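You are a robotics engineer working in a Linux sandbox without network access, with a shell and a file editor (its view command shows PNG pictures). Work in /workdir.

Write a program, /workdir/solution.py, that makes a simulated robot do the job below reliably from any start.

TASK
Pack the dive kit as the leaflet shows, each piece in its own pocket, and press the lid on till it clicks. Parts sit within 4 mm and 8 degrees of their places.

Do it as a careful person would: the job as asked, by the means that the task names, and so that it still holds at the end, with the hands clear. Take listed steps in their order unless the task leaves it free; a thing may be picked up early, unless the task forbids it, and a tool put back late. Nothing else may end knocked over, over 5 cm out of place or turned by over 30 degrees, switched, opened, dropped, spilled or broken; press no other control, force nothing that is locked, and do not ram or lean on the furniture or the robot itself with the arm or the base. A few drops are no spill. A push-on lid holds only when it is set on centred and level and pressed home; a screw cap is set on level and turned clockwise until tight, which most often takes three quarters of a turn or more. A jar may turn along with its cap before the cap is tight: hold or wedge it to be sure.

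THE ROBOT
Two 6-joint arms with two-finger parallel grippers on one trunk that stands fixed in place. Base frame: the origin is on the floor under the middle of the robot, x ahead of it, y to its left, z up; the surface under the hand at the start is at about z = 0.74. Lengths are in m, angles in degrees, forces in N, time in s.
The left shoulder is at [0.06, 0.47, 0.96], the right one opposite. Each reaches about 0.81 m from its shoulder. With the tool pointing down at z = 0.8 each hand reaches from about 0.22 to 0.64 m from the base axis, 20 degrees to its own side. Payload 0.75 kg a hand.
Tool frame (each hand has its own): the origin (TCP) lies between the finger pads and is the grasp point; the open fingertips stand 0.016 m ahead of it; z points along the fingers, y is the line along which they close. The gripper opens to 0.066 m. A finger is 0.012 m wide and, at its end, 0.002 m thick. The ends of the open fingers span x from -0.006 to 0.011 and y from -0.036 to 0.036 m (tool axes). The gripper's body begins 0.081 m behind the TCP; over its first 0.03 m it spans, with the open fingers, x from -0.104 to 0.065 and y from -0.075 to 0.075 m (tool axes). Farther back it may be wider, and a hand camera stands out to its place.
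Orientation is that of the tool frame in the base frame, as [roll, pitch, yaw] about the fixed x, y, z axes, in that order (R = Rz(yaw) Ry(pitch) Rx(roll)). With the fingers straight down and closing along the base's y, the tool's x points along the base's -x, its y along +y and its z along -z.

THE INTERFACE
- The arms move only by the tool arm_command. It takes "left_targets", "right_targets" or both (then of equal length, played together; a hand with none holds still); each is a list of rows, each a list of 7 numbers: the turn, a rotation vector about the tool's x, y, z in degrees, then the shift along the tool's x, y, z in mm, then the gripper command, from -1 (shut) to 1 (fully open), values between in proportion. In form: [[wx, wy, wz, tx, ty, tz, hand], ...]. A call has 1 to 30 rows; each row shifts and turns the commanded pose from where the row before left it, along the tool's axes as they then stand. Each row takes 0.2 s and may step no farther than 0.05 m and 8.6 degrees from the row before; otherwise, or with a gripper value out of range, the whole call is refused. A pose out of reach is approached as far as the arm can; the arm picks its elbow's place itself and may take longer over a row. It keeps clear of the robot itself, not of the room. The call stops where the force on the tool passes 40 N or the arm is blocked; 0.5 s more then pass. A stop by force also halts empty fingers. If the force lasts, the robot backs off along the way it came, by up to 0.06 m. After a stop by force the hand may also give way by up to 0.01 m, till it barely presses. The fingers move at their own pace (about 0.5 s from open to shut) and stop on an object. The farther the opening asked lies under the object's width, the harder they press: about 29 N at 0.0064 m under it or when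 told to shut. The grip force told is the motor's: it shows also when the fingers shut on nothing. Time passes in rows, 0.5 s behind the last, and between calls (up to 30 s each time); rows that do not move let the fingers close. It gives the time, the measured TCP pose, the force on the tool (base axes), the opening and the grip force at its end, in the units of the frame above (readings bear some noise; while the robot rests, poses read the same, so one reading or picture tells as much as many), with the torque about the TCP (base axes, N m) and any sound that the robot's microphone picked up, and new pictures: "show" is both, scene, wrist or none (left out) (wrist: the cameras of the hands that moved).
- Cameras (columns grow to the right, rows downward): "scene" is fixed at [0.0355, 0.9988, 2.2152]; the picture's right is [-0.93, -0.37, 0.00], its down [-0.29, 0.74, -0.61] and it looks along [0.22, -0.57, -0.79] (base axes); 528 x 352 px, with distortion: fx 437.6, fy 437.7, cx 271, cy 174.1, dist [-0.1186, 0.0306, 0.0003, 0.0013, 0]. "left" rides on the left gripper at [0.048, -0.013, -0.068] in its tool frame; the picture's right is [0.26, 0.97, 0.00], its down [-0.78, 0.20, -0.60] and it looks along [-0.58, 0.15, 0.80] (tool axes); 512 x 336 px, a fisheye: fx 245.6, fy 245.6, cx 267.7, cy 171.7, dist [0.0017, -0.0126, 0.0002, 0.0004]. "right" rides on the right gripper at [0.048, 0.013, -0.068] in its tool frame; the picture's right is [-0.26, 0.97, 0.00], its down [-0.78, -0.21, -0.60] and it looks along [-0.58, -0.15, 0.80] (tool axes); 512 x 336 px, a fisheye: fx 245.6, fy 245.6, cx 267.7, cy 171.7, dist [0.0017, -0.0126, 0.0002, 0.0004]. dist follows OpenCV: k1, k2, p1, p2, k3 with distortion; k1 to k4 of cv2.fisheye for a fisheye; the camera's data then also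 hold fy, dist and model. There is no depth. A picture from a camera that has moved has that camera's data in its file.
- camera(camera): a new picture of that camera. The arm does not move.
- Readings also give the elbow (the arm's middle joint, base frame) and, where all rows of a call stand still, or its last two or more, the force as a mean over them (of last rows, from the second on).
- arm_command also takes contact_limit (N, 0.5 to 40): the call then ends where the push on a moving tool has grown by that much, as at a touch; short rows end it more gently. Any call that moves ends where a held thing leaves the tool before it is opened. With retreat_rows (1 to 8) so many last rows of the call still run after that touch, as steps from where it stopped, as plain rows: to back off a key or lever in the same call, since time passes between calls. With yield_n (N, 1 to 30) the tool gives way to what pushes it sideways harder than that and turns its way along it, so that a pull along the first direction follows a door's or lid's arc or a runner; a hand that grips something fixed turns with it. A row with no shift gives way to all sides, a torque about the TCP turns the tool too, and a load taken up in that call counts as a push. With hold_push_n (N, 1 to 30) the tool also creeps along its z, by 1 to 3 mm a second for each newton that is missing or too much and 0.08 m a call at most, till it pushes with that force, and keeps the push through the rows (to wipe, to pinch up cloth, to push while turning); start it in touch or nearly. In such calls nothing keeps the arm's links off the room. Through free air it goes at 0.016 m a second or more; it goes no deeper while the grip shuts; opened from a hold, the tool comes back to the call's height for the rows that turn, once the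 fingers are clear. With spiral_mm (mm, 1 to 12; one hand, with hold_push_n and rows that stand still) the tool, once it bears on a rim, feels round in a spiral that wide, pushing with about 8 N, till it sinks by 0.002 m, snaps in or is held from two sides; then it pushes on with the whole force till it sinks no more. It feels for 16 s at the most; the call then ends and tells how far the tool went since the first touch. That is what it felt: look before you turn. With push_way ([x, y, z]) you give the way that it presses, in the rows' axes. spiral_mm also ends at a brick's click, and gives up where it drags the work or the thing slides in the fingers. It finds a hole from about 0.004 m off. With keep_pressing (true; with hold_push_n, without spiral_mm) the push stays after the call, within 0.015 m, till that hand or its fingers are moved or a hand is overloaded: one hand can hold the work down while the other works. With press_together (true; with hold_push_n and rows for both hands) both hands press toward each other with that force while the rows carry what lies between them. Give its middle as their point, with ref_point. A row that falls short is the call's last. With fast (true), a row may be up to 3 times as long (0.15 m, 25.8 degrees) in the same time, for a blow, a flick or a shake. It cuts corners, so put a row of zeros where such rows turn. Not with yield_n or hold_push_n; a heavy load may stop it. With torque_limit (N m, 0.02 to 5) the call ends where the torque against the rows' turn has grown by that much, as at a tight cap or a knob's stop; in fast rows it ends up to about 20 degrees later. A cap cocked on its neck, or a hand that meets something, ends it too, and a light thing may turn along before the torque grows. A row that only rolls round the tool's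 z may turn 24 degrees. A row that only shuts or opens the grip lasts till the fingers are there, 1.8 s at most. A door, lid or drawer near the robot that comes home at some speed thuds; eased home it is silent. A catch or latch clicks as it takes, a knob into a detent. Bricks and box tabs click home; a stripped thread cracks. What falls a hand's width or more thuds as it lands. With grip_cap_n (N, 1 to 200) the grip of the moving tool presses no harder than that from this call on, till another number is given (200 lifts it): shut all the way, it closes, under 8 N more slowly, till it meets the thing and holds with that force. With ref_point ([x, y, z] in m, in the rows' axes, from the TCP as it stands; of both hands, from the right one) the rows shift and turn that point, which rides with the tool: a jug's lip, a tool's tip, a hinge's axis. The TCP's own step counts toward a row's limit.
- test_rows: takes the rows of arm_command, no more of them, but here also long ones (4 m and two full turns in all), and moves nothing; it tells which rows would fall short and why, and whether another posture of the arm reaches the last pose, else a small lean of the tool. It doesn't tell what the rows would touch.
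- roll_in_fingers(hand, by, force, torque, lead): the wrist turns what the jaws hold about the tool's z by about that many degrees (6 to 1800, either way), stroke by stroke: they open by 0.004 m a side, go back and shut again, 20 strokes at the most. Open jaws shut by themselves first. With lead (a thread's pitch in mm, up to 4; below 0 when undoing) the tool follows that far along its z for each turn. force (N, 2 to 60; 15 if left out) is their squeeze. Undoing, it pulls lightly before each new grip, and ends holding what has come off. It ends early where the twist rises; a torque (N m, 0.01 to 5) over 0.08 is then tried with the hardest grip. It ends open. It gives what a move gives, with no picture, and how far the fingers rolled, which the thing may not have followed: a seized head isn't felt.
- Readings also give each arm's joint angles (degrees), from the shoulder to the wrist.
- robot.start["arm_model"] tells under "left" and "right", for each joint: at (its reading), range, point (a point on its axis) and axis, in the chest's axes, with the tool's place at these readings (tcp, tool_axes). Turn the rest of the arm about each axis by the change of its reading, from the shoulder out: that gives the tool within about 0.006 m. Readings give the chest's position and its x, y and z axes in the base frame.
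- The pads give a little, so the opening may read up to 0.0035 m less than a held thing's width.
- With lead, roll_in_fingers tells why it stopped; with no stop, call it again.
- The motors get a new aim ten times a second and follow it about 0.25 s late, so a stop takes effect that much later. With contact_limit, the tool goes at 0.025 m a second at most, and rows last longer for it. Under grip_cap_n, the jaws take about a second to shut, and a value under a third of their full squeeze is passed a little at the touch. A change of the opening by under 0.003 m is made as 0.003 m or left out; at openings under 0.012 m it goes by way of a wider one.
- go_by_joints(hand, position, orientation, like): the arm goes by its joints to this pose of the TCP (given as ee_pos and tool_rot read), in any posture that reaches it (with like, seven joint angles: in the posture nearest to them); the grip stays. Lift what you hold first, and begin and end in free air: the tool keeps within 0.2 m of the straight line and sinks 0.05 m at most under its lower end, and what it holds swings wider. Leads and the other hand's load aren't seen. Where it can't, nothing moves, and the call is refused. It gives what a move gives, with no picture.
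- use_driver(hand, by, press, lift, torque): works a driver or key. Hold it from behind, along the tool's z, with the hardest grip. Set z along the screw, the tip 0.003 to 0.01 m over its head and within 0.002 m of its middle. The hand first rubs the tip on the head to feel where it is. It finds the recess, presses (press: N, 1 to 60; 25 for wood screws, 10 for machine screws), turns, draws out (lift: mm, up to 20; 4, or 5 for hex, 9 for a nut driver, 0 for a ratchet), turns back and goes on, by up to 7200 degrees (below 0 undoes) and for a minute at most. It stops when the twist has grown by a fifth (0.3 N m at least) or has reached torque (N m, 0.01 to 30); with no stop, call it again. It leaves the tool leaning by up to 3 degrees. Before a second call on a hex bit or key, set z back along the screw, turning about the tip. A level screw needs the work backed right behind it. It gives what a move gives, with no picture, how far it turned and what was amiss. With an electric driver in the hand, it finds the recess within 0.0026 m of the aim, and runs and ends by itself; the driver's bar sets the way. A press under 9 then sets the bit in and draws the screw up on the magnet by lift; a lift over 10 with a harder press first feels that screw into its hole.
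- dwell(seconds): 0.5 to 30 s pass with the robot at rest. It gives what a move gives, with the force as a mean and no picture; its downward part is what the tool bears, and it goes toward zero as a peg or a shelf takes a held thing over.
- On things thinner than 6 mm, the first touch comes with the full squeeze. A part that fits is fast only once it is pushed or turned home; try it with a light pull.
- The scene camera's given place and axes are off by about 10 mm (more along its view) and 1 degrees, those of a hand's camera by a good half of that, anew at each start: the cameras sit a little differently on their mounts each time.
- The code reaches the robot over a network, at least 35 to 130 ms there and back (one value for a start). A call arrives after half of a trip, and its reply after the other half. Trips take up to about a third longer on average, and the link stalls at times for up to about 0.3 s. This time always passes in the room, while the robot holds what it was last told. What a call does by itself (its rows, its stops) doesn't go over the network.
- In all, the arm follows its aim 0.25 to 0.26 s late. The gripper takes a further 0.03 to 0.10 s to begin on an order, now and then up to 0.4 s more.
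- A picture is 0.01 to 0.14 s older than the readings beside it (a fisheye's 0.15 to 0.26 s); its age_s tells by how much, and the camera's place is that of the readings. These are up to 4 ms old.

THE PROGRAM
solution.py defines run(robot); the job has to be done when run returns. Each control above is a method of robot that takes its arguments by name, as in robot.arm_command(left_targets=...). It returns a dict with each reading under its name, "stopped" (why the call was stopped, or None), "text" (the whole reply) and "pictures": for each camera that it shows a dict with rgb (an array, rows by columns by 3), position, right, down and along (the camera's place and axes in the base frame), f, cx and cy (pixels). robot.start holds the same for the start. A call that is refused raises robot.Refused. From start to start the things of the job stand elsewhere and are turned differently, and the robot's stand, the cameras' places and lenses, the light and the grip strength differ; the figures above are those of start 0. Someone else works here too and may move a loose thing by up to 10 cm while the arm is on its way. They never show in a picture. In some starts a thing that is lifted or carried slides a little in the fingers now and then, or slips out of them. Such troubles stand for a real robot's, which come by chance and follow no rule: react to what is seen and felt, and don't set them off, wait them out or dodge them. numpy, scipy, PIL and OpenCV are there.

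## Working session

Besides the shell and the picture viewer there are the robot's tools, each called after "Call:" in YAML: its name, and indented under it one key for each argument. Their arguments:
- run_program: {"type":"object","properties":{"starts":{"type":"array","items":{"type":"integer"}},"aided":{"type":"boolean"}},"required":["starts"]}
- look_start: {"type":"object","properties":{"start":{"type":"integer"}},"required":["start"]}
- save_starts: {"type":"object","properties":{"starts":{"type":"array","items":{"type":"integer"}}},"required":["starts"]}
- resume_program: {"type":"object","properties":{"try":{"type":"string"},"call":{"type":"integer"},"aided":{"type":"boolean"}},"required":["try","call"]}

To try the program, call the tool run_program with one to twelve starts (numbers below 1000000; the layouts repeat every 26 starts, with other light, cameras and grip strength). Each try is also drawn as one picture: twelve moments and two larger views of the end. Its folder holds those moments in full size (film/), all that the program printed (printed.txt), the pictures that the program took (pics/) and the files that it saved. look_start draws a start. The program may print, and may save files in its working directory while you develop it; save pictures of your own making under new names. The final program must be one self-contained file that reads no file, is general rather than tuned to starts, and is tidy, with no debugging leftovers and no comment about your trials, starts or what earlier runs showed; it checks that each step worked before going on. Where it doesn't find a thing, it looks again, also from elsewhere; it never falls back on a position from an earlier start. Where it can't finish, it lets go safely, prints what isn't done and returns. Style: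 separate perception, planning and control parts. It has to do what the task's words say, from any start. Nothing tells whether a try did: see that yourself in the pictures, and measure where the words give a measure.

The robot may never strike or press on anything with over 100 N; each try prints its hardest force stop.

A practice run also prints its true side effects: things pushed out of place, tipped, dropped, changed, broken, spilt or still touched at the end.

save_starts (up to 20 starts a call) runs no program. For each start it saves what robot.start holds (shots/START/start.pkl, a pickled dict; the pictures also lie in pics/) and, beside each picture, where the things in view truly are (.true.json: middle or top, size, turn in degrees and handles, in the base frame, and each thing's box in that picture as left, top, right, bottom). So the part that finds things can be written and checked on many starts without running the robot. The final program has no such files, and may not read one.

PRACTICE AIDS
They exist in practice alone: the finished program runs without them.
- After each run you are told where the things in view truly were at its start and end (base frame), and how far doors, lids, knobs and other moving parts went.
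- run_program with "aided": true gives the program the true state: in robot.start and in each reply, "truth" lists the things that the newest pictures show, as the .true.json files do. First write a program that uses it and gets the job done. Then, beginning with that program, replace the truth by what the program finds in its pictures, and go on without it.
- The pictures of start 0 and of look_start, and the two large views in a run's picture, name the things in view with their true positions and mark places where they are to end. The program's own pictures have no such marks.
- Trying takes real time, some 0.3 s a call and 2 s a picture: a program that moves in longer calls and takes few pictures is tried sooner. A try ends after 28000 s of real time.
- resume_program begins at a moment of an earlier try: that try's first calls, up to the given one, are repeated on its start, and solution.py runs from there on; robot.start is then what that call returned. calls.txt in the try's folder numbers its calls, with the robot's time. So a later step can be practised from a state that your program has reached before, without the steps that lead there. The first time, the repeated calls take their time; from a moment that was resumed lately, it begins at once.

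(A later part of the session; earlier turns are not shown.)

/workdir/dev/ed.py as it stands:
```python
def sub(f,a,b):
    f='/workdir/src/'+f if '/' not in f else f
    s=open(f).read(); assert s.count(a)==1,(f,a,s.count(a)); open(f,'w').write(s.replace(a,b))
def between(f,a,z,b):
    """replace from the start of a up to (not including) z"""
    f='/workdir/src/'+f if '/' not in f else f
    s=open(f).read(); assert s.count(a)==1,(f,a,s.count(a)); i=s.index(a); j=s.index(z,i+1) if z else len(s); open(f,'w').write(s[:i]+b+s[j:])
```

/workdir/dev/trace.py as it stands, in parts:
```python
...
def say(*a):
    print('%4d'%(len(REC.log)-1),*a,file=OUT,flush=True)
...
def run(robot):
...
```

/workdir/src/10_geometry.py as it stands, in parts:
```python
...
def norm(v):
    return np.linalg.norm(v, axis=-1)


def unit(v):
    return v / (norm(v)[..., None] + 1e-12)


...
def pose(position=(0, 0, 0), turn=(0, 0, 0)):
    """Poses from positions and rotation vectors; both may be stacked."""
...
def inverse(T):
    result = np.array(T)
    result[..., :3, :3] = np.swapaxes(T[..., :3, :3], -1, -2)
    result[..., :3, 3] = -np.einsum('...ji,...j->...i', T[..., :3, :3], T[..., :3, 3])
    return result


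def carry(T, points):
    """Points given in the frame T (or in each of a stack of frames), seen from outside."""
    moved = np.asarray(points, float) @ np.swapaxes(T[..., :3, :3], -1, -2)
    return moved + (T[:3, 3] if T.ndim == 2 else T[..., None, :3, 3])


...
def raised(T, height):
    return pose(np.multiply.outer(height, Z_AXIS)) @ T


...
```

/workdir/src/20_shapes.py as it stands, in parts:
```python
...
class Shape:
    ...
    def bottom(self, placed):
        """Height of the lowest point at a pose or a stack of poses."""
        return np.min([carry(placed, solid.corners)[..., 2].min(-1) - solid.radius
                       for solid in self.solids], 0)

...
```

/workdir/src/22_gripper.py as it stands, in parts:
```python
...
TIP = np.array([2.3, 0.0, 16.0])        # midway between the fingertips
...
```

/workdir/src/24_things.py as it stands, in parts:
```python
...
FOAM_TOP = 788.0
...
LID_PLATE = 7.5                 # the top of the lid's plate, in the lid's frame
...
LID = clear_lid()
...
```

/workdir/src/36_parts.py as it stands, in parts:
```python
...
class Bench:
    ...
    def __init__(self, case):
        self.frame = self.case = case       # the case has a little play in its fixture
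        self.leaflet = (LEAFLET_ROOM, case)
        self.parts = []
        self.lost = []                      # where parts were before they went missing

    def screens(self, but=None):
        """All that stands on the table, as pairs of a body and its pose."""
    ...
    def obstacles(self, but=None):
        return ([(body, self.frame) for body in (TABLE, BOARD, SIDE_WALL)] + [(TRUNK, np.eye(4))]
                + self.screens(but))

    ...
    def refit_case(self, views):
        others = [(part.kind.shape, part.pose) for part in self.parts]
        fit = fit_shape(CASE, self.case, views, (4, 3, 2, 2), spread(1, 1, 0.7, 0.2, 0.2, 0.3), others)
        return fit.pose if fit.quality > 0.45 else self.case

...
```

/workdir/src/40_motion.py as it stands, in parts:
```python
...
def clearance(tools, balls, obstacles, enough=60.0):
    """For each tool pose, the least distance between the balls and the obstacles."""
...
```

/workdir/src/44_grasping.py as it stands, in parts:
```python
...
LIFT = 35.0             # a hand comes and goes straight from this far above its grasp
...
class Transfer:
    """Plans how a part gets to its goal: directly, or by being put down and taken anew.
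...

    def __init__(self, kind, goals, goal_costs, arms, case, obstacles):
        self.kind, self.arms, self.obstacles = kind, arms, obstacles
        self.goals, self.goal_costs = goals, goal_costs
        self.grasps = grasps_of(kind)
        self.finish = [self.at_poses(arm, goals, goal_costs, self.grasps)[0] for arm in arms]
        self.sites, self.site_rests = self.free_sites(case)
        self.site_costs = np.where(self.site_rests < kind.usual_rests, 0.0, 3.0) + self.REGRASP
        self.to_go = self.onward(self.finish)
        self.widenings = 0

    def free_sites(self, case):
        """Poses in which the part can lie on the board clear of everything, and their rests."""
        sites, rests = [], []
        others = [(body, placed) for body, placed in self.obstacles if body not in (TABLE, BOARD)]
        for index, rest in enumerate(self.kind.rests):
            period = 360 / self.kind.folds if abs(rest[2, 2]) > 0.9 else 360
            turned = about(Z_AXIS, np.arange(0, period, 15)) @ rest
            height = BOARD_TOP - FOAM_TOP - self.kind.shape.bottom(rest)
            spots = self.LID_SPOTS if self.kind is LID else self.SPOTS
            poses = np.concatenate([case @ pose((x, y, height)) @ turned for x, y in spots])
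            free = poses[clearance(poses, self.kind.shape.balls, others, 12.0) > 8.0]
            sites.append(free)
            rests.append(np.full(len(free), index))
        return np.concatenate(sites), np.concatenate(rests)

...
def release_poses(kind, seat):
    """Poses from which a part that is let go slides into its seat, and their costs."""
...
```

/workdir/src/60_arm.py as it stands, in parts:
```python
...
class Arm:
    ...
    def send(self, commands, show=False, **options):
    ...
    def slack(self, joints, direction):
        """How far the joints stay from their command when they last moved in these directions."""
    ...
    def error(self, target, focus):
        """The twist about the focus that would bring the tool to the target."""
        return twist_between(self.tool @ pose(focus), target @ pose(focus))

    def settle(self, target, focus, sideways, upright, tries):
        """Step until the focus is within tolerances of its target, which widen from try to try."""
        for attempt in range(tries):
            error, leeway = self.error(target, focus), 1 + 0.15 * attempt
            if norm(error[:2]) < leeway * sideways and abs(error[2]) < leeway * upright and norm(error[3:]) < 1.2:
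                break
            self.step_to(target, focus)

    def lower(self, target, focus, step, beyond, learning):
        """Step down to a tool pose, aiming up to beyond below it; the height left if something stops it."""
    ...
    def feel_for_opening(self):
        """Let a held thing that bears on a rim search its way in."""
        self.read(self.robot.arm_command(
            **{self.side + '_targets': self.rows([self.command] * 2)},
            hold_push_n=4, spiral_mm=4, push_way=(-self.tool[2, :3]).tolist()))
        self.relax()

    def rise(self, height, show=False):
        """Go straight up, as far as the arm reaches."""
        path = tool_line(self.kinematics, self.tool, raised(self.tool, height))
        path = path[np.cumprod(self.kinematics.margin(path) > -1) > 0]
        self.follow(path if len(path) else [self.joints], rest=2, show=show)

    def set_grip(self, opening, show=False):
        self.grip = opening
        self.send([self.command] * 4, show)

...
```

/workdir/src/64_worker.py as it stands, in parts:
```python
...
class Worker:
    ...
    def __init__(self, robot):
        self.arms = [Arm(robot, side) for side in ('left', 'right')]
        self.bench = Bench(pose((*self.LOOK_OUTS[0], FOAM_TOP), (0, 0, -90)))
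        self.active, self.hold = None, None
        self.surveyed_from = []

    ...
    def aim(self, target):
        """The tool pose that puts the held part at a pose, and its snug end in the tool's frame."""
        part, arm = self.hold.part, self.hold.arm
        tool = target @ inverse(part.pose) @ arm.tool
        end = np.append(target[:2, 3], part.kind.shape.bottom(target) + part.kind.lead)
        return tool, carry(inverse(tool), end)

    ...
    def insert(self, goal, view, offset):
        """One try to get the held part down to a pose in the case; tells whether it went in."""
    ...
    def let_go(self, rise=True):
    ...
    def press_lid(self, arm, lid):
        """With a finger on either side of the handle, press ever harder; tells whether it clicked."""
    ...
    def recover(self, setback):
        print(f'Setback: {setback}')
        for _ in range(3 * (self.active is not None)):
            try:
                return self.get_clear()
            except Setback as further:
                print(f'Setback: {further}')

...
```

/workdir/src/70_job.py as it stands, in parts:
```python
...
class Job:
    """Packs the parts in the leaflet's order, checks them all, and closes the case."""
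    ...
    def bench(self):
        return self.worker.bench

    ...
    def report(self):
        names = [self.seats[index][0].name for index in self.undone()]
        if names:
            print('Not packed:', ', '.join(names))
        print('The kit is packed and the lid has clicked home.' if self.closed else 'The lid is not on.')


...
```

```bash
cd /workdir; cat src/64_worker.py src/70_job.py; cat dev/trace.py
```

```text
# ======================================================================
# Control: looking, picking and placing
# ======================================================================

@dataclass
class Hold:
    """A part in a hand."""
    part: Part
    arm: Arm
    width: float
    grasp: np.ndarray       # the tool's pose in the part's frame, as taken or as last slid to
    view: View              # of the part in that grasp
    origin: np.ndarray      # the tool's pose when it took the part


class Worker:
    """Moves one arm at a time among the things on the table."""

    LOOK_OUTS = [(500, 0), (500, 160), (500, -160), (380, 0)]

    def __init__(self, robot):
        self.arms = [Arm(robot, side) for side in ('left', 'right')]
        self.bench = Bench(pose((*self.LOOK_OUTS[0], FOAM_TOP), (0, 0, -90)))
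        self.active, self.hold = None, None
        self.surveyed_from = []

    def travel(self, arm, joints, opening=None, show=False):
        """Go round all known things to some joint values, with the other arm parked."""
        if self.active not in (None, arm):
            self.park()
        self.active = arm
        obstacles = self.bench.obstacles(self.hold and self.hold.part)
        centres, radii = gripper_balls(opening or arm.opening)
        if opening:
            if clearance(arm.tool[None], (centres, radii), obstacles)[0] < 8:
                arm.rise(30)
            arm.grip = opening
        if self.hold:
            held, sizes = self.hold.part.kind.shape.balls
            centres, radii = np.vstack([centres, carry(inverse(self.hold.grasp), held)]), np.append(radii, sizes)
        route = plan_route(arm.kinematics, arm.joints, joints, (centres, radii), obstacles)
        arm.follow(route, rest=3 if show else 0, show=show)
        return arm.view() if show else None

    def hover(self, arm, tool, opening=None):
        """Go to just above a tool pose and look."""
        joints = arm.kinematics.joints(tool)
        if np.isnan(joints).any():
            raise Setback('the place is out of reach')
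        view = self.travel(arm, joints, opening, show=True)
        arm.go_by_joints(arm.command)
        return view

    def park(self):
        if self.active:
            self.travel(self.active, self.active.home, FULL_OPENING)
            self.active = None

    def tour(self, arm, stops):
        """Views from those of the stops that the arm gets to."""
        stops = list(stops)
        while stops:
            nearest = np.abs(np.array(stops) - arm.joints).max(1).argmin()
            try:
                yield self.travel(arm, stops.pop(nearest), FULL_OPENING, show=True)
            except Setback as setback:
                self.recover(setback)

    def get_ready(self):
        """Calibrate the cameras and the arms, and find the case; returns the views of it."""
        for arm in self.arms:
            arm.go_by_joints(arm.home)
            pictures = []
            for opening in (16.0, 40.0, FULL_OPENING):
                arm.set_grip(opening, show=True)
                pictures.append((arm.reply['pictures'][arm.side]['rgb'], arm.opening))
            arm.mount, arm.finger_masks = find_mount(arm.lens, arm.mount, pictures), {}
        taken = [(arm, view) for arm in self.arms for view in self.sight_case(arm)]
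        case, misfits = calibrate(self.arms, self.bench.case)
        for arm, some in zip(self.arms, np.split(misfits, [len(self.arms[0].sightings)])):
            arm.sightings = [sighting for sighting, misfit in zip(arm.sightings, some)
                             if misfit < max(3.0, 2.5 * np.median(some))]
        self.bench = Bench(calibrate(self.arms, case)[0])
        for arm, view in taken:
            view.camera = arm.kinematics.tool(view.joints) @ arm.mount
        return [view for _, view in taken]

    def sight_case(self, arm):
        """Look out for the case, then see it from many postures of one arm."""
        def note(view, fit):
            if fit.quality > 0.6:
                arm.sightings.append(Sighting(view, fit))
                level = pose((*fit.pose[:2, 3], FOAM_TOP), (0, 0, heading(fit.pose[:3, 0])))
                self.bench = Bench(calibrate([arm], level)[0])

        for x, y in self.LOOK_OUTS:
            stops = viewpoints(arm, np.array([x, y, FOAM_TOP]), 300, self.bench.obstacles(), 59.0)
            if len(stops) and not arm.sightings:
                upright = arm.kinematics.tool(stops)[:, 2, 2]
                for view in self.tour(arm, [stops[(np.abs(stops[:, 5]) / 90 + 3 * upright).argmin()]]):
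                    note(view, find_case(view))
        if not arm.sightings:
            raise Setback('the case is nowhere to be seen')
        target = self.bench.case[:3, 3] - 25 * arm.kinematics.sign * Y_AXIS
        stops = np.vstack([viewpoints(arm, target, distance, self.bench.obstacles(), 59.0, 24.0)
                           for distance in (170, 230)])
        views = []
        for view in self.tour(arm, stops[most_varied(stops * (3, 3, 2, 1, 1, 0.5), 9)]):
            note(view, acquire_case(view, self.bench.case))
            views.append(view)
        return views

    def survey(self, distance):
        """Views of the whole table, from other places than last time."""
        points = self.bench.open_ground(25.0, 12.0)
        across = carry(inverse(self.bench.frame), points)[:, 0]
        views = []
        for arm, side, count in zip(self.arms, (across < 60, across > -60), (4, 8)):
            targets = points[side][most_varied(points[side], 3 * count)]
            stops = covering_views(arm, points[side], targets, distance, self.bench.obstacles() + [self.ceiling()],
                                   count, self.surveyed_from)
            views += self.tour(arm, stops)
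        self.surveyed_from = [view.camera[:3, 3] for view in views]
        return views

    def ceiling(self):
        """A body that stands for whatever may be on the table unseen."""
        return TABLE, raised(self.bench.frame, 60.0)

    def inspect(self, place, radius=20.0, distance=150.0, count=2):
        """Views of the surroundings of a place, by the arm that is best placed for them."""
        obstacles = self.bench.obstacles() + [self.ceiling()] * bool(self.bench.missing())
        arm = max(self.arms, key=lambda arm: 25 * (arm is self.active) + min(
            60, len(viewpoints(arm, place, 1.25 * distance, obstacles, 33.0))))
        points = place + level_shifts(radius, radius / 3)
        targets = [place] if radius < 50 else place + level_shifts(radius / 2, radius / 2)
        return list(self.tour(arm, covering_views(arm, points, targets, distance, obstacles, count)))

    def pick(self, part, pickup):
        """Take a part and lift it."""
        arm, bench, width = pickup.arm, self.bench, pickup.width
        tool = part.pose @ pickup.tool
        way_up = unit(Z_AXIS - tool[2, 1] * tool[:3, 1])
        view = self.hover(arm, pose(LIFT * way_up) @ tool, opening_for(width))
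        if not bench.confirm(part, view):
            raise Setback(f'the {part.kind.name} is not where it was')
        tool = part.pose @ pickup.tool
        for height in (22, 13, 6, 2, 0):
            arm.step_to(pose(height * way_up) @ tool, TIP)
            if arm.error(pose(height * way_up) @ tool, TIP)[2] < -9:
                raise Setback(f'the fingers met something on their way to the {part.kind.name}')
        arm.settle(tool, TIP, 1.0, 1.5, tries=4)
        arm.set_grip(max(width - 10, 0), show=True)
        if not -3.0 < arm.opening - width < 1.5:
            raise Setback(f'the fingers did not get hold of the {part.kind.name}')
        grasp = squared_up(inverse(part.pose) @ arm.tool, pickup.grasp)
        self.hold = Hold(part, arm, width, grasp, arm.view(), arm.tool)
        arm.load = part.kind.weight
        arm.rise(LIFT, show=True)
        self.check_hold(arm.view())

    def check_hold(self, view):
        """Update the held part's pose from a view; tells whether it has slid in the fingers."""
        hold = self.hold
        if hold.arm.opening < hold.width - 5:
            raise Setback(f'the {hold.part.kind.name} slipped out of the fingers')
        fit, slid = fit_in_hand(hold.part.kind.shape, view, hold.arm.tool, hold.grasp, hold.view)
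        hold.part.pose = fit.pose
        if slid:
            hold.grasp, hold.view = inverse(fit.pose) @ hold.arm.tool, view
        return slid

    def bring_over(self, target):
        """Carry the held part to just above a pose; the view from there, unless the part slid."""
        view = self.hover(self.hold.arm, raised(target @ self.hold.grasp, LIFT))
        return None if self.check_hold(view) else view

    def aim(self, target):
        """The tool pose that puts the held part at a pose, and its snug end in the tool's frame."""
        part, arm = self.hold.part, self.hold.arm
        tool = target @ inverse(part.pose) @ arm.tool
        end = np.append(target[:2, 3], part.kind.shape.bottom(target) + part.kind.lead)
        return tool, carry(inverse(tool), end)

    def put_down(self, site):
        tool, focus = self.aim(site)
        self.hold.arm.lower(raised(tool, 3.0), focus, 9, 0, 0.4)
        if self.hold.arm.lower(tool, focus, 3, 3, 0.0) > 6:
            raise Setback(f'the {self.hold.part.kind.name} met something on its way down')
        self.hold.part.pose = site
        self.let_go()

    def insert(self, goal, view, offset):
        """One try to get the held part down to a pose in the case; tells whether it went in."""
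        arm, kind = self.hold.arm, self.hold.part.kind
        goal = self.bench.refit_case([view]) @ pose(offset) @ inverse(self.bench.case) @ goal
        tool, focus = self.aim(goal)
        rim = FOAM_TOP - kind.shape.bottom(goal) - kind.lead
        arm.lower(raised(tool, rim + 4), focus, 6, 0, 0.4)
        arm.settle(raised(tool, rim + 2.5), focus, 0.3, 0.9, tries=14)
        left = arm.lower(tool, focus, 4, 6, 0.0)
        if left > 3 and abs(left - rim) < 4:
            arm.feel_for_opening()
            left = arm.lower(tool, focus, 4, 6, 0.0)
        if left > 3:
            return False
        if kind.lead:
            arm.settle(raised(tool, left), TIP, 0.5, 3.0, tries=4)
        self.hold.part.pose = goal
        return True

    def let_go(self, rise=True):
        arm = self.hold.arm
        arm.load = 0.0
        arm.follow([arm.joints])
        opening, self.hold = opening_for(self.hold.width), None
        arm.set_grip(opening)
        if rise:
            arm.rise(LIFT, show=True)

    def put_back(self):
        """Set the held part down where it was taken from."""
        arm, part, origin = self.hold.arm, self.hold.part, self.hold.origin
        self.hover(arm, raised(origin, LIFT))
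        arm.lower(origin, TIP, 5, 3, 0.0)
        part.pose = arm.tool @ inverse(self.hold.grasp)
        self.let_go()

    def press_lid(self, arm, lid):
        """With a finger on either side of the handle, press ever harder; tells whether it clicked."""
        clicks = arm.clicks
        arm.set_grip(30.0)
        tool = raised(arm.tool, lid.pose[2, 3] + LID_PLATE - carry(arm.tool, TIP)[2])
        arm.lower(tool, TIP, 5, 3, 0.0)
        touch = arm.joints
        for push in range(8, 39, 5):
            if arm.clicks == clicks:
                arm.load = -push
                arm.send([touch - arm.slack(touch, np.eye(6)[1])] * 4)
        arm.load = 0.0
        arm.rise(LIFT + 15)
        return arm.clicks > clicks

    def recover(self, setback):
        print(f'Setback: {setback}')
        for _ in range(3 * (self.active is not None)):
            try:
                return self.get_clear()
            except Setback as further:
                print(f'Setback: {further}')

    def get_clear(self):
        """Get the hand clear of the work and find out what it holds."""
        arm, hold = self.active, self.hold
        arm.load = max(arm.load, 0.0)
        arm.relax()
        if hold:
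            arm.set_grip(arm.grip)
            hold.part.pose = arm.tool @ inverse(hold.grasp)
            if arm.opening < hold.width - 5:
                hold.part.pose[2, 3] = self.bench.level(hold.part.pose[None, :3, 3])[0] + 10
                self.bench.forget(hold.part)
                self.hold, arm.load = None, 0.0
        elif arm.grip < arm.opening - 2:
            arm.set_grip(opening_for(arm.opening))
        if carry(arm.tool, TIP)[2] < FOAM_TOP + 50:
            arm.rise(LIFT)


# ======================================================================
# The job
# ======================================================================

class Job:
    """Packs the parts in the leaflet's order, checks them all, and closes the case."""

    ATTEMPTS, SURVEYS = 10, 6
    OFFSETS = [(0, 0, 0), (0, 0, 0), (1.5, 0, 0), (-1.5, 0, 0), (0, 1.5, 0), (0, -1.5, 0)]

    def __init__(self, robot):
        self.worker = Worker(robot)
        self.seats = [(kind, seat_in(pocket, kind)) for kind in KIT for pocket in POCKETS[kind.name]]
        self.packed = [None] * len(self.seats)
        self.surveys = 0
        self.closed = False

    @property
    def bench(self):
        return self.worker.bench

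    def undone(self):
        return [index for index, part in enumerate(self.packed) if not (part and part.packed)]

    def run(self):
        views = self.worker.get_ready()
        self.bench.find_leaflet(views)
        self.survey(280.0, views)
        for _ in range(4):
            for index in self.undone():
                self.packed[index] = self.fit(*self.seats[index])
            self.check_kit()
            if not self.undone():
                self.closed = self.fit(LID, LID_SEAT) is not None
                return

    def survey(self, distance, views=()):
        self.surveys += 1
        views = self.worker.survey(distance) + list(views)
        if self.bench.leaflet[0] is not LEAFLET:
            self.bench.find_leaflet(views)
        self.bench.review(views, self.bench.case[:3, 3], radius=np.inf)
        for thorough in (False, True):
            self.bench.search(views, thorough=thorough)
        self.bench.lost = []

    def account(self, views):
        """Find what has gone missing: in the views at hand, about its last place, or anywhere."""
        bench = self.bench
        bench.search(views)
        for place in list(bench.lost):
            if bench.missing():
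                views = self.worker.inspect(place, radius=110.0, distance=230.0, count=3)
                bench.review(views, place)
                bench.search(views)
                bench.search(views, [place], thorough=True)
        if bench.missing() and self.surveys < self.SURVEYS:
            self.survey(230.0)
        bench.lost = []

    def locate(self, kind, seat, skips):
        """A loose part of a kind, freshly measured: the nearest to a seat, but for some skips."""
        bench = self.bench
        for _ in range(4):
            if bench.lost or all(part.packed for part in bench.of_kind(kind)):
                self.account([])
            loose = sorted((part for part in bench.of_kind(kind) if not part.packed),
                           key=lambda part: gap(part.pose, bench.case @ seat)[0])
            if not loose:
                break
            part = loose[skips % len(loose)]
            views = self.worker.inspect(carry(part.pose, kind.grips[0].middle))
            if not bench.remeasure(part, views):
                bench.forget(part)
            bench.review(views, part.pose[:3, 3], part)
            if bench.lost:
                self.account(views)
            if part in bench.parts:
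                return part
        raise Setback(f'the {kind.name} cannot be found')

    def fit(self, kind, seat):
        """Get a part of a kind into a seat in the case; the part, if that worked."""
        worker, bench = self.worker, self.bench
        shunned, skips = [], 0
        for _ in range(self.ATTEMPTS):
            try:
                part = worker.hold.part if worker.hold else self.locate(kind, seat, skips)
                if kind is not LID and not worker.hold and bench.is_at_seat(kind, part.pose, seat):
                    part.packed = True
                    return part
                transfer = Transfer(kind, *release_poses(kind, bench.case @ seat), worker.arms,
                                    bench.frame, bench.obstacles(part))
                if not worker.hold:
                    pickup = transfer.first_grasp(part.pose, shunned)
                    if pickup is None:
                        skips += 1
                        raise Setback(f'no hand can take the {kind.name}')
                    shunned.append(part.pose @ pickup.tool)
                    worker.pick(part, pickup)
                    shunned.pop()
                if self.deliver(transfer) and self.finish(part, seat):
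                    return part
            except Setback as setback:
                worker.recover(setback)
            if skips > needed(kind):
                break
        self.empty_hands()
        return None

    def deliver(self, transfer):
        """Bring the held part to its goal or to a place for a new grasp; tells if it is at the goal."""
        worker, offsets = self.worker, list(self.OFFSETS)
        for _ in range(len(offsets) + 4):
            hold = worker.hold
            target, is_goal = transfer.next_place(hold.arm, hold.grasp, hold.width, bool(offsets))
            if target is None:
                break
            view = worker.bring_over(target)
            if view and not is_goal:
                worker.put_down(target)
                return False
            if view and worker.insert(target, view, offsets.pop(0)):
                return True
        worker.put_back()
        return False

    def finish(self, part, seat):
        """Let go of a part that is in its place; tells whether it then sits as it should."""
        worker, arm = self.worker, self.worker.hold.arm
        worker.let_go(rise=part.kind is not LID)
        if part.kind is LID:
            return worker.press_lid(arm, part)
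        return self.check_seat(part, seat, [arm.view()])

    def check_seat(self, part, seat, views):
        """Whether a part is packed; where the views leave doubt, it is looked at from elsewhere."""
        part.packed = bool(views) and self.bench.is_plainly_seated(part, seat, views)
        if not part.packed:
            self.bench.settle_doubt(part, seat, self.worker.inspect(self.bench.mouth(seat), count=3))
        return part.packed

    def check_kit(self):
        """Look over the case again, and mark what no longer sits right as loose."""
        bench = self.bench
        views = self.worker.inspect(bench.case[:3, 3], radius=120.0, distance=190.0, count=4)
        bench.case = bench.refit_case(views)
        for part, (_, seat) in zip(self.packed, self.seats):
            if part and part.packed:
                self.check_seat(part, seat, bench.best_views(views, bench.mouth(seat), part))

    def empty_hands(self):
        for _ in range(2):
            try:
                if self.worker.hold:
                    self.worker.put_back()
            except Setback as setback:
                self.worker.recover(setback)

    def report(self):
        names = [self.seats[index][0].name for index in self.undone()]
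        if names:
            print('Not packed:', ', '.join(names))
        print('The kit is packed and the lid has clicked home.' if self.closed else 'The lid is not on.')


def run(robot):
    job = Job(robot)
    try:
        job.run()
        job.worker.park()
    except Setback as setback:
        job.worker.recover(setback)
        job.empty_hands()
    job.report()


import pickle, time, traceback, functools, sys
np.set_printoptions(suppress=True, precision=1, linewidth=200)
KN={k.name:k for k in KIT+[LID]}
def kind_of(name): return ([k for n,k in KN.items() if n in name]+[None])[0]
class Recorder:
    def __init__(s, robot):
        s.robot=robot; s.start=robot.start; s.Refused=robot.Refused; s.log=[dict(name='start',kw={},reply=robot.start,tag='start')]; s.tag=[]; s.truth=robot.start.get('truth',[]); s.marks=[]; s.t0=time.time(); s.wait=0
    def __getattr__(s, name):
        if name.startswith('__'): raise AttributeError(name)
        def call(**kw):
            t=time.time()
            try: r=getattr(s.robot,name)(**kw)
            except s.Refused as e: say('REFUSED',name,e); s.log.append(dict(name=name,kw=kw,reply=None,tag='refused')); raise
            s.wait+=time.time()-t
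            s.log.append(dict(name=name,kw=kw,reply=dict(r),tag='/'.join(s.tag)))
            if r.get('pictures') and 'truth' in r: s.truth=r['truth']
            if r['stopped']: say('STOPPED',r['stopped'])
            for l in r['text'].split('\n'):
                if l.startswith('heard'): say('HEARD',l)
            return r
        return call
REC=None; JOB=None; GAUGE=np.eye(4); OUT=open('trace.txt','w')
def say(*a):
    print('%4d'%(len(REC.log)-1),*a,file=OUT,flush=True)
def vs(kind,P):
    T=[t for t in REC.truth if kind_of(t['name']) is kind]
    if not T or P is None: return '-'
    P=GAUGE@P; t=min(T,key=lambda t:norm(np.array(t['centre'])*1000-P[:3,3])); e=P[:3,3]-np.array(t['centre'])*1000; tl=angle_between(P[:3,2],Z_AXIS)
    dy=wrap(kind.folds*(heading(P[:3,0])-t['yaw']))/kind.folds if kind.folds<ROUND and t['tilt']<45 else 0
    return 'err%s yaw%.1f tilt%.0f/%d%s'%(e,dy,tl,t['tilt'],' <<<' if norm(e)>3 or abs(dy)>4 or abs(tl-t['tilt'])>5 else '')
def loc(P): return carry(inverse(JOB.bench.frame),P[:3,3]).round(0).astype(int)
def hook(owner,name,after=None,before=None):
    f=owner[name] if isinstance(owner,dict) else getattr(owner,name)
    def g(*a,**k):
        REC.tag.append(name); t=time.time(); w=REC.wait
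        try:
            if before: before(*a,**k)
            r=f(*a,**k)
        finally: REC.tag.pop()
        if after: after(r,time.time()-t-(REC.wait-w),*a,**k)
        return r
    if isinstance(owner,dict): owner[name]=g
    else: setattr(owner,name,g)
def snapshot(label):
    w=JOB.worker; b=w.bench
    REC.marks.append(dict(call=len(REC.log)-1,label=label,frame=b.frame,case=b.case,leaflet=(b.leaflet[0] is LEAFLET,b.leaflet[1]),parts=[(p.kind.name,p.pose.copy(),p.packed,p.quality) for p in b.parts],
        packed=[b.parts.index(p) if p in b.parts else None for p in JOB.packed],active=w.active and w.active.side,gauge=GAUGE,hold=w.hold and (b.parts.index(w.hold.part),w.hold.grasp,w.hold.width,w.hold.origin),
        arms={a.side:dict(mount=a.mount,offsets=a.kinematics.offsets,stand=a.kinematics.stand,flange=a.kinematics.flange,command=a.command.copy(),trim=a.trim.copy(),grip=a.grip) for a in w.arms}))
def ready(r,dt,w):
    global GAUGE
    red=[t for t in REC.start.get('truth',[]) if t['name']=='red filter']
    if red: GAUGE=pose(np.array(red[0]['centre'])*1000+[10,240,14],(0,0,-90))@inverse(w.bench.case)
    say('ready %.0fs'%dt,[len(a.sightings) for a in w.arms],'case',w.bench.case[:3,3],'gauge',twist_between(w.bench.case,GAUGE@w.bench.case),[a.kinematics.offsets for a in w.arms]); snapshot('ready')
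def searched(r,dt,b,views,*a,**k):
    new=[p for p in b.parts if not hasattr(p,'told')]
    if new or dt>1: say('search %.0fs'%dt,len(views),'views',k,'missing',[k.name for k in b.missing()])
    for p in new:
        p.told=True; REC_truth=REC.truth
        if len(views)>8: REC.truth=list({(t['name'],tuple(t['centre'])):t for l in REC.log for t in (l['reply'] or {}).get('truth',[])}.values())
        say('   found',p.kind.name,'%.2f'%p.quality,loc(p.pose),vs(p.kind,p.pose)); REC.truth=REC_truth
    snapshot('search')
def install():
    hook(Worker,'get_ready',ready); hook(Worker,'survey'); hook(Worker,'inspect'); hook(Worker,'sight_case'); hook(Worker,'put_down'); hook(Worker,'let_go'); hook(Worker,'recover',lambda r,dt,w,s:say('recovered; holding',bool(w.hold)))
    hook(Worker,'put_back',before=lambda w:say('PUT BACK'))
    hook(globals(),'find_case',lambda r,dt,v:say('find_case q%.2f %.1fs'%(r.quality,dt),r.pose[:3,3]))
    hook(Bench,'find_leaflet',lambda r,dt,b,v:say('leaflet',r,loc(b.leaflet[1]),'%.0f'%heading((inverse(b.frame)@b.leaflet[1])[:3,0])))
    hook(Bench,'search',searched); hook(Bench,'forget',lambda r,dt,b,p:say('FORGET',p.kind.name,loc(p.pose),vs(p.kind,p.pose)))
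    hook(Bench,'remeasure',lambda r,dt,b,p,v:(say('  seen',r,'%.2f %.0fs'%(p.quality,dt),loc(p.pose),vs(p.kind,p.pose)),snapshot('seen')))
    hook(Bench,'confirm',lambda r,dt,b,p,v:say('  confirm',r,vs(p.kind,p.pose)))
    hook(Bench,'fit_at_seat',lambda r,dt,b,p,seat,v:say('  seat',p.kind.name,len(v),'q%.2f shown%.2f'%(r.quality,r.shown),'off',(r.pose-b.case@seat)[:3,3],vs(p.kind,r.pose)))
    hook(Bench,'settle_doubt',lambda r,dt,b,p,seat,v:say('  doubt ->',p.packed,'%.0fs'%dt,vs(p.kind,p.pose)))
    hook(Arm,'feel_for_opening',lambda r,dt,a:say('    spiral',' | '.join(l for l in REC.log[-2]['reply']['text'].split('\n') if 'spiral' in l or 'felt' in l or 'touch' in l or 'sank' in l)))
    hook(Job,'fit',lambda r,dt,j,k,s:say('  done' if r else '  FAILED','cpu %.0fs clock %.0f real %.0f'%(dt,[l for l in REC.log if l['reply']][-1]['reply']['clock'],time.time()-REC.t0)),lambda j,k,s:(say('==',k.name),snapshot('fit '+k.name)))
    hook(Job,'check_kit',before=lambda j:(say('== check'),snapshot('check')))
    hook(Worker,'pick',before=lambda w,p,k:say('  pick',k.arm.side,'w%.0f tilt%.0f margin%.0f'%(k.width,angle_between((p.pose@k.tool)[:3,2],-Z_AXIS),k.arm.kinematics.margin(k.arm.kinematics.joints(p.pose@k.tool))),'tip',carry(k.tool,TIP),'LEAN' if gap(k.tool,k.grasp)[1]>1 else ''))
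    def inhand(r,dt,shape,view,tool,grasp,earlier):
        h=JOB.worker.hold; say('    hand q%.2f shown%.2f'%(r[0].quality,r[0].shown),'SLID' if r[1] else '','w%.1f'%(h.arm.opening-h.width),twist_between(inverse(grasp),inverse(tool)@r[0].pose),vs(h.part.kind,r[0].pose)); snapshot('hand')
    hook(globals(),'fit_in_hand',inhand)
    hook(Worker,'bring_over',before=lambda w,t:say('  to',loc(t),'tilt%.0f/%.0f'%(angle_between(t[:3,2],Z_AXIS),angle_between((t@w.hold.grasp)[:3,2],-Z_AXIS))))
    hook(Worker,'insert',lambda r,dt,w,g,v,o:say('    insert',r,o))
    hook(Worker,'press_lid',lambda r,dt,w,a,l:say('    press',r))
    hook(Arm,'lower',lambda r,dt,a,t,f,step,beyond,l:beyond and say('    lower left %.1f'%r,a.error(t,f)))
_run=run; _Job=Job; _print=print
def print(*a,**k):
    if 'file' not in k: say('PRINT',*a)
    _print(*a,**k)
def run(robot):
    global REC
    REC=Recorder(robot); init=Job.__init__
    def newinit(s,r):
        global JOB
        init(s,r); JOB=s
        if 'RESUME' in globals(): RESUME(s)
    Job.__init__=newinit; install()
    try: _run(REC)
    except Exception: say(traceback.format_exc()); _print('CRASH',traceback.format_exc()[-300:])
    finally: pickle.dump((REC.log,REC.marks),open('log.pkl','wb'))
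```

```bash
cd /workdir; grep -n "" runs/019_start35/trace.txt | sed -n '/== lid/,$p' | cut -c1-210; cat dev/ed.py; cat dev/plansim.py | head -70
```

```text
278: 701 == lid
279: 703   seen True 0.96 0s [-278  -10   -9] err[-0.4  0.  -0. ] yaw0.0 tilt0/0
280: 703   pick left w16 tilt45 margin7 tip [ 0.   0.  25.5] 
281: 705   confirm True err[-0.2 -0.1  0.1] yaw-0.0 tilt0/0
282: 712     hand q0.95 shown0.45  w0.0 [ 0.2  0.2 -0.2  0.   0.3 -0.1] err[-0.3 -0.3 -0.2] yaw0.4 tilt0/0
283: 712   to [ 1  1 25] tilt0/45
284: 715     hand q0.96 shown0.45  w0.0 [ 0.4  0.2 -0.4 -0.   0.4 -0. ] err[-0.6 -0.2  0.4] yaw-0.1 tilt0/0
285: 728     lower left 4.5 [-1.3  2.5 -4.5  1.1 -0.1 -0. ]
286: 729 STOPPED stopped in row 2 (left hand): it sank and bears again, or is held from two sides; the commanded pose is now the measured one
287: 729 PRINT Setback: stopped in row 2 (left hand): it sank and bears again, or is held from two sides; the commanded pose is now the measured one
288: 731 recovered; holding True
289: 731   to [ 1  1 25] tilt0/45
290: 733     hand q0.95 shown0.46 SLID w0.0 [ 6.  -2.3 -3.7  1.3  1.2  0.5] err[ 0.1 -0.3  0.3] yaw0.6 tilt1/1
291: 733   to [ 1  1 25] tilt0/44
292: 735     hand q0.88 shown0.44  w0.0 [-3.9  1.3  1.8 -0.4 -0.8 -0.3] err[-0.3  0.5  1.6] yaw-0.1 tilt1/1
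293: 745     lower left 4.4 [-0.3  1.6 -4.4  0.5  0.1  0.3]
294: 746 STOPPED stopped in row 2 (left hand): it sank and bears again, or is held from two sides; the commanded pose is now the measured one
295: 746 PRINT Setback: stopped in row 2 (left hand): it sank and bears again, or is held from two sides; the commanded pose is now the measured one
296: 748 recovered; holding True
297: 748   to [ 1  1 25] tilt0/44
298: 750     hand q0.94 shown0.47 SLID w0.0 [-6.4  2.3  1.5 -0.9 -3.8 -0.5] err[-0.4 -0.   0.5] yaw-0.3 tilt4/4
299: 750   to [ 1  1 25] tilt0/48
300: 752     hand q0.94 shown0.48  w0.0 [ 0.2 -0.2  0.   0.2  0.  -0. ] err[-0.3  0.2  0.2] yaw0.1 tilt0/0
301: 764     unsettled [ 0.4  0.1 -0.6 -0.2 -0.2 -0. ]
302: 766     lower left 6.5 [-1.2  1.3 -6.5  0.3  0.4 -0.2]
303: 767 STOPPED stopped in row 2 (left hand): it sank and bears again, or is held from two sides; the commanded pose is now the measured one
304: 767 PRINT Setback: stopped in row 2 (left hand): it sank and bears again, or is held from two sides; the commanded pose is now the measured one
305: 770 recovered; holding True
306: 770   to [ 1  1 25] tilt0/48
307: 771 STOPPED stopped in row 6 (left hand): the force on the tool passed its limit at 40 N (the readings are from after the stop); the commanded pose is now the measured one
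308: 771 PRINT Setback: stopped in row 6 (left hand): the force on the tool passed its limit at 40 N (the readings are from after the stop); the commanded pose is now the measured one
309: 773 recovered; holding True
310: 773   to [ 1  1 25] tilt0/48
311: 775     hand q0.82 shown0.47  w0.0 [ 2.2 -0.8 -1.5  1.   0.4  1. ] err[-0.2  0.2 -0.1] yaw0.1 tilt1/1
312: 787     unsettled [-0.3  0.4 -1.8  0.3  0.1  0.1]
313: 789     lower left 9.1 [-2.3  0.8 -9.1  0.5  0.4 -0. ]
314: 790 STOPPED stopped in row 2 (left hand): it sank and bears again, or is held from two sides; the commanded pose is now the measured one
315: 790 PRINT Setback: stopped in row 2 (left hand): it sank and bears again, or is held from two sides; the commanded pose is now the measured one
316: 793 recovered; holding True
317: 793   to [ 1  1 25] tilt0/48
318: 795     hand q0.93 shown0.48  w0.3 [ 0.3 -1.1 -0.3  1.4 -0.8  1. ] err[-0.3  0.1  0.6] yaw-0.3 tilt2/2
319: 803     unsettled [-0.3 -0.3  0.2  0.5 -0.3 -0.1]
320: 806     lower left 4.0 [ 1.   2.9 -4.   0.3  0.3  0.7]
321: 807 STOPPED stopped in row 2 (left hand): it sank and bears again, or is held from two sides; the commanded pose is now the measured one
322: 807 PRINT Setback: stopped in row 2 (left hand): it sank and bears again, or is held from two sides; the commanded pose is now the measured one
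323: 809 recovered; holding True
324: 809   to [ 1  1 25] tilt0/48
325: 811     hand q0.95 shown0.51  w0.0 [-0.6 -0.3 -1.3  0.7 -4.3  0.3] err[-0.4 -0.6 -0.2] yaw-0.3 tilt4/4
326: 819     lower left 5.9 [-1.   1.5 -5.9  0.1  0.4  0.1]
327: 820 STOPPED stopped in row 2 (left hand): it sank and bears again, or is held from two sides; the commanded pose is now the measured one
328: 820 PRINT Setback: stopped in row 2 (left hand): it sank and bears again, or is held from two sides; the commanded pose is now the measured one
329: 823 recovered; holding True
330: 823   to [ 1  1 25] tilt0/48
331: 825     hand q0.97 shown0.53 SLID w0.0 [-0.9  0.5 -2.6 -1.  -5.7 -0.5] err[-0.5  0.9  0.4] yaw-0.5 tilt6/6
332: 825   to [ 1  1 25] tilt0/54
333: 827     hand q0.97 shown0.52  w0.0 [ 1.4  0.9 -0.8 -0.2  0.1  0. ] err[-0.4 -0.  -0.4] yaw0.0 tilt0/0
334: 836     lower left 7.7 [-0.9  1.2 -7.7  0.6  0.   0.1]
335: 837 STOPPED stopped in row 2 (left hand): it sank and bears again, or is held from two sides; the commanded pose is now the measured one
336: 837 PRINT Setback: stopped in row 2 (left hand): it sank and bears again, or is held from two sides; the commanded pose is now the measured one
337: 840 recovered; holding True
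338: 840   to [ 1  1 25] tilt0/54
339: 842     hand q0.97 shown0.52  w0.0 [ 0.1  0.1 -0.9  0.  -1.6 -0.3] err[-0.   0.1  0.5] yaw0.3 tilt2/2
340: 855     lower left 6.5 [-0.6  1.4 -6.5  0.4  0.1 -0.1]
341: 856 STOPPED stopped in row 2 (left hand): it sank and bears again, or is held from two sides; the commanded pose is now the measured one
342: 856 PRINT Setback: stopped in row 2 (left hand): it sank and bears again, or is held from two sides; the commanded pose is now the measured one
343: 859 recovered; holding True
344: 859   to [ 1  1 25] tilt0/54
345: 861     hand q0.96 shown0.51  w0.0 [-0.7  0.3 -1.2 -0.2 -4.7 -0.5] err[-0.3 -0.3  0.1] yaw0.2 tilt5/5
346: 869     lower left 5.8 [-0.9  1.1 -5.8  0.2  0.2 -0.3]
347: 870 STOPPED stopped in row 2 (left hand): it sank and bears again, or is held from two sides; the commanded pose is now the measured one
348: 870 PRINT Setback: stopped in row 2 (left hand): it sank and bears again, or is held from two sides; the commanded pose is now the measured one
349: 873 recovered; holding True
350: 873 PUT BACK
351: 881     lower left -0.3 [-1.   0.2  0.3  0.3 -0.4 -0.6]
352: 884   FAILED cpu 11s clock 1692 real 1857
353: 885 PRINT The lid is not on.
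def sub(f,a,b):
    f='/workdir/src/'+f if '/' not in f else f
    s=open(f).read(); assert s.count(a)==1,(f,a,s.count(a)); open(f,'w').write(s.replace(a,b))
def between(f,a,z,b):
    """replace from the start of a up to (not including) z"""
    f='/workdir/src/'+f if '/' not in f else f
    s=open(f).read(); assert s.count(a)==1,(f,a,s.count(a)); i=s.index(a); j=s.index(z,i+1) if z else len(s); open(f,'w').write(s[:i]+b+s[j:])
import sys; sys.path.insert(0,'dev')
from data import *
KN={k.name:k for k in KIT+[LID]}
def kind_of(name): return [k for n,k in KN.items() if n in name and not (n=='light' and 'dive' not in name)][0]
def layout(s,rng):
    T=[]; on=False
    for l in open('/workdir/alltrue.txt'):
        if l.startswith('---'): on=int(l.split()[-1])==s; continue
        if on:
            name=l[:l.index('[')].strip(); c=np.array(eval(l[l.index('['):l.index(']')+1]))*1000; yaw=float(l.split('yaw')[1].split()[0]); tilt=float(l.split('tilt')[1].split()[0]); z=eval(l.split(' z ')[1].split('size')[0])
            k=kind_of(name); P=pose(c,(0,0,yaw))
            if tilt>150: P=P@UPSIDE_DOWN
            elif tilt>60:
                P=P@about(X_AXIS,tilt) if k.name=='screw' or z[1]-z[0]<0.02 else P@about(Y_AXIS,tilt)
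            elif tilt>0:
                d=[(abs(c[0]-x),v) for x,v in ((327,-X_AXIS),(658,X_AXIS))]+[(abs(c[1]+460),-Y_AXIS),(abs(c[1]-420),Y_AXIS)]
                red=None; T.append([k,P,tilt]); continue
            T.append([k,P,0])
    red=[P for k,P,_ in T if k.name=='red filter'][0][:3,3]; case=pose((red[0]+10,red[1]+240,FOAM_TOP),(0,0,-90)); parts=[]
    for k,P,t in T:
        if t:
            c=P[:3,3]-[red[0]-500,red[1]+210,0]; v=min([(abs(c[0]-327),-X_AXIS),(abs(c[0]-658),X_AXIS),(abs(c[1]+460),-Y_AXIS),(abs(c[1]-420),Y_AXIS)],key=lambda a:a[0])[1]
            P=nudge(P,np.r_[0,0,0,np.cross(Z_AXIS,v)*t])
        parts.append(Part(k,P))
    return case,parts
class FA:
    def __init__(s,side,rng): s.side=side; s.kinematics=Kinematics(side); s.kinematics.offsets=rng.normal(0,2,6)
def describe(arm,tool):
    q=arm.kinematics.joints(tool); return '%s t%2.0f m%2.0f'%(arm.side[0],angle_between(tool[:3,2],-Z_AXIS),arm.kinematics.margin(q))
def simulate(s,only=None):
    rng=np.random.default_rng(s); case,parts=layout(s%26,rng); arms=[FA(h,rng) for h in ('left','right')]; legs=0; t00=time.time()
    for kind in KIT+[LID]:
        for pocket in POCKETS.get(kind.name,[None]):
            t0=time.time(); part=[p for p in parts if p.kind is kind and not p.packed][0]
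            seat=case@seat_in(pocket,kind) if pocket else case@pose((0,0,26))
            if only and not any(o in kind.name for o in only): part.pose=seat; part.packed=True; continue
            OB=[(b,case) for b in FURNITURE]+[(p.kind.shape,p.pose) for p in parts if p is not part]
            G,GC=release_poses(kind,seat) if pocket else (seat@kind.twins,np.zeros(2))
            tr=Transfer(kind,G,GC,arms,case,OB); out=''; first=None
            for leg in range(5):
                c,arm,tool,w=tr.first_grasp(part.pose); first=c if first is None else first
                if arm is None: out+=' NO GRASP'; break
                g=inverse(part.pose)@tool; y=g[:3,1]; ax=np.eye(3)[np.abs(y).argmax()]*np.sign(y[np.abs(y).argmax()]) if kind.folds<ROUND else unit(y*[1,1,0]); lean=angle_between(y,ax)
                if lean>1: g=nudge(g@pose(TIP),np.r_[0,0,0,unit(np.cross(y,ax))*lean])@pose(-TIP)
                c2,P,done=tr.next_place(arm,g,w); legs+=1
                out+=' | %s%s w%2.0f tip%s > %s %s'%(describe(arm,tool),' LEAN%d'%round(lean) if lean>1 else '',w,carry(g,TIP).round(0).astype(int),describe(arm,P@g),'drop %.0f tilt %.0f'%(kind.shape.bottom(P)-kind.shape.bottom(seat),angle_between(P[:3,2],Z_AXIS)) if done else str(carry(inverse(case),P[:3,3])[:2].round(0))+'z%.0f'%P[2,2])
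                if not np.isfinite(c2): out+=' NO PLACE'; break
                part.pose=P
                if done: break
            print('%2d %-8s %4.1f %4.1fs'%(s,kind.name[:8],first,time.time()-t0),out,flush=True); part.pose=seat; part.packed=True
    print('   legs',legs,'time %.0f'%(time.time()-t00))
if __name__=='__main__':
    for s in eval(sys.argv[1]): simulate(s,sys.argv[2:])
```

```bash
cd /workdir/dev; cat > p1.py <<'EOF'
from ed import *
between('64_worker.py','    def insert(self, goal, view, offset):','    def let_go(', '''    def insert(self, goal, view, offset, patient=True):
        """One try to get the held part down to a pose in the case; tells whether it went in.

        Unless patient, a part that stops short counts as in if it is well past the rim.
        """
        arm, kind = self.hold.arm, self.hold.part.kind
        goal = self.bench.refit_case([view]) @ pose(offset) @ inverse(self.bench.case) @ goal
        tool, focus = self.aim(goal)
        rim = FOAM_TOP - kind.shape.bottom(goal) - kind.lead
        inward = unit((arm.kinematics.shoulder - goal[:3, 3]) * (1, 1, 0))
        arm.clicks = 0
        arm.lower(raised(tool, rim + 4), focus, 6, 0, 0.4)
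        for shift in (0.0, 0.7):
            aimed = pose(shift * inward) @ tool
            arm.settle(raised(aimed, rim + 2.5), focus, 0.3, 0.9, tries=14)
            left = arm.lower(aimed, focus, 4, 6, 0.0)
            on_rim = left > 3.2 and abs(left - rim) < 4
            if not on_rim or arm.clicks:
                break
        if on_rim and kind is not LID:
            arm.feel_for_opening()
            left = arm.lower(tool, focus, 4, 6, 0.0)
            if norm(arm.error(tool, focus)[:2]) > 4:
                return False
        if left > (3.2 if patient else max(3.2, rim - 5)) and not (kind is LID and arm.clicks):
            return False
        if kind.lead:
            arm.settle(raised(tool, left), TIP, 0.5, 3.0, tries=4)
        self.hold.part.pose = goal
        return True

''')
between('64_worker.py','    def press_lid(','    def recover(', '''    def press_lid(self, arm, lid):
        """With a finger on either side of the handle, press ever harder; tells whether it clicked."""
        arm.set_grip(30.0)
        try:
            tool = raised(arm.tool, lid.pose[2, 3] + LID_PLATE - carry(arm.tool, TIP)[2])
            arm.lower(tool, TIP, 5, 3, 0.0)
            touch = arm.joints
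            for push in range(8, 39, 5):
                if not arm.clicks:
                    arm.load = -push
                    arm.send([touch - arm.slack(touch, np.eye(6)[1])] * 4)
            arm.load = 0.0
            arm.rise(LIFT + 15)
        except Setback as setback:
            self.recover(setback)
        return arm.clicks > 0

''')
sub('64_worker.py','''        if self.hold.arm.lower(tool, focus, 3, 3, 0.0) > 6:
            raise''','''        if self.hold.arm.lower(tool, focus, 3, 3, 0.0) > 6:
            self.bench.blocked.append(site[:3, 3])
            raise''')
sub('36_parts.py','''        self.lost = []                      # where parts were before they went missing
''','''        self.lost = []                      # where parts were before they went missing
        self.blocked = []                   # places where a part could not be put down
''')
sub('44_grasping.py','''    def __init__(self, kind, goals, goal_costs, arms, case, obstacles):
        self.kind, self.arms, self.obstacles = kind, arms, obstacles
''','''    def __init__(self, part, goals, goal_costs, arms, bench):
        kind = part.kind
        self.kind, self.arms, self.obstacles = kind, arms, bench.obstacles(part)
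''')
sub('44_grasping.py','self.free_sites(case)','self.free_sites(bench.frame, bench.blocked)')
sub('44_grasping.py','def free_sites(self, case):','def free_sites(self, case, blocked):')
sub('44_grasping.py','''            free = poses[clearance(poses, self.kind.shape.balls, others, 12.0) > 8.0]
''','''            free = poses[clearance(poses, self.kind.shape.balls, others, 12.0) > 8.0]
            for place in blocked:
                free = free[norm(free[:, :2, 3] - place[:2]) > 20]
''')
sub('70_job.py','''                transfer = Transfer(kind, *release_poses(kind, bench.case @ seat), worker.arms,
                                    bench.frame, bench.obstacles(part))
''','''                transfer = Transfer(part, *release_poses(kind, bench.case @ seat), worker.arms, bench)
''')
sub('70_job.py','''            if view and worker.insert(target, view, offsets.pop(0)):
''','''            patient = len(offsets) == len(self.OFFSETS)
            if view and worker.insert(target, view, offsets.pop(0), patient):
''')
between('70_job.py','def run(robot):',None,'''def run(robot):
    job = Job(robot)
    for step in (job.run, job.empty_hands, job.worker.park):
        try:
            step()
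        except Setback as setback:
            job.worker.recover(setback)
    job.report()
''')
sub('/workdir/dev/trace.py',"lambda r,dt,w,g,v,o:say('    insert',r,o)","lambda r,dt,w,g,v,o,p:say('    insert',r,o)")
EOF
python p1.py && cd .. && dev/build.sh dev/trace.py && echo built
```

```text
built
```

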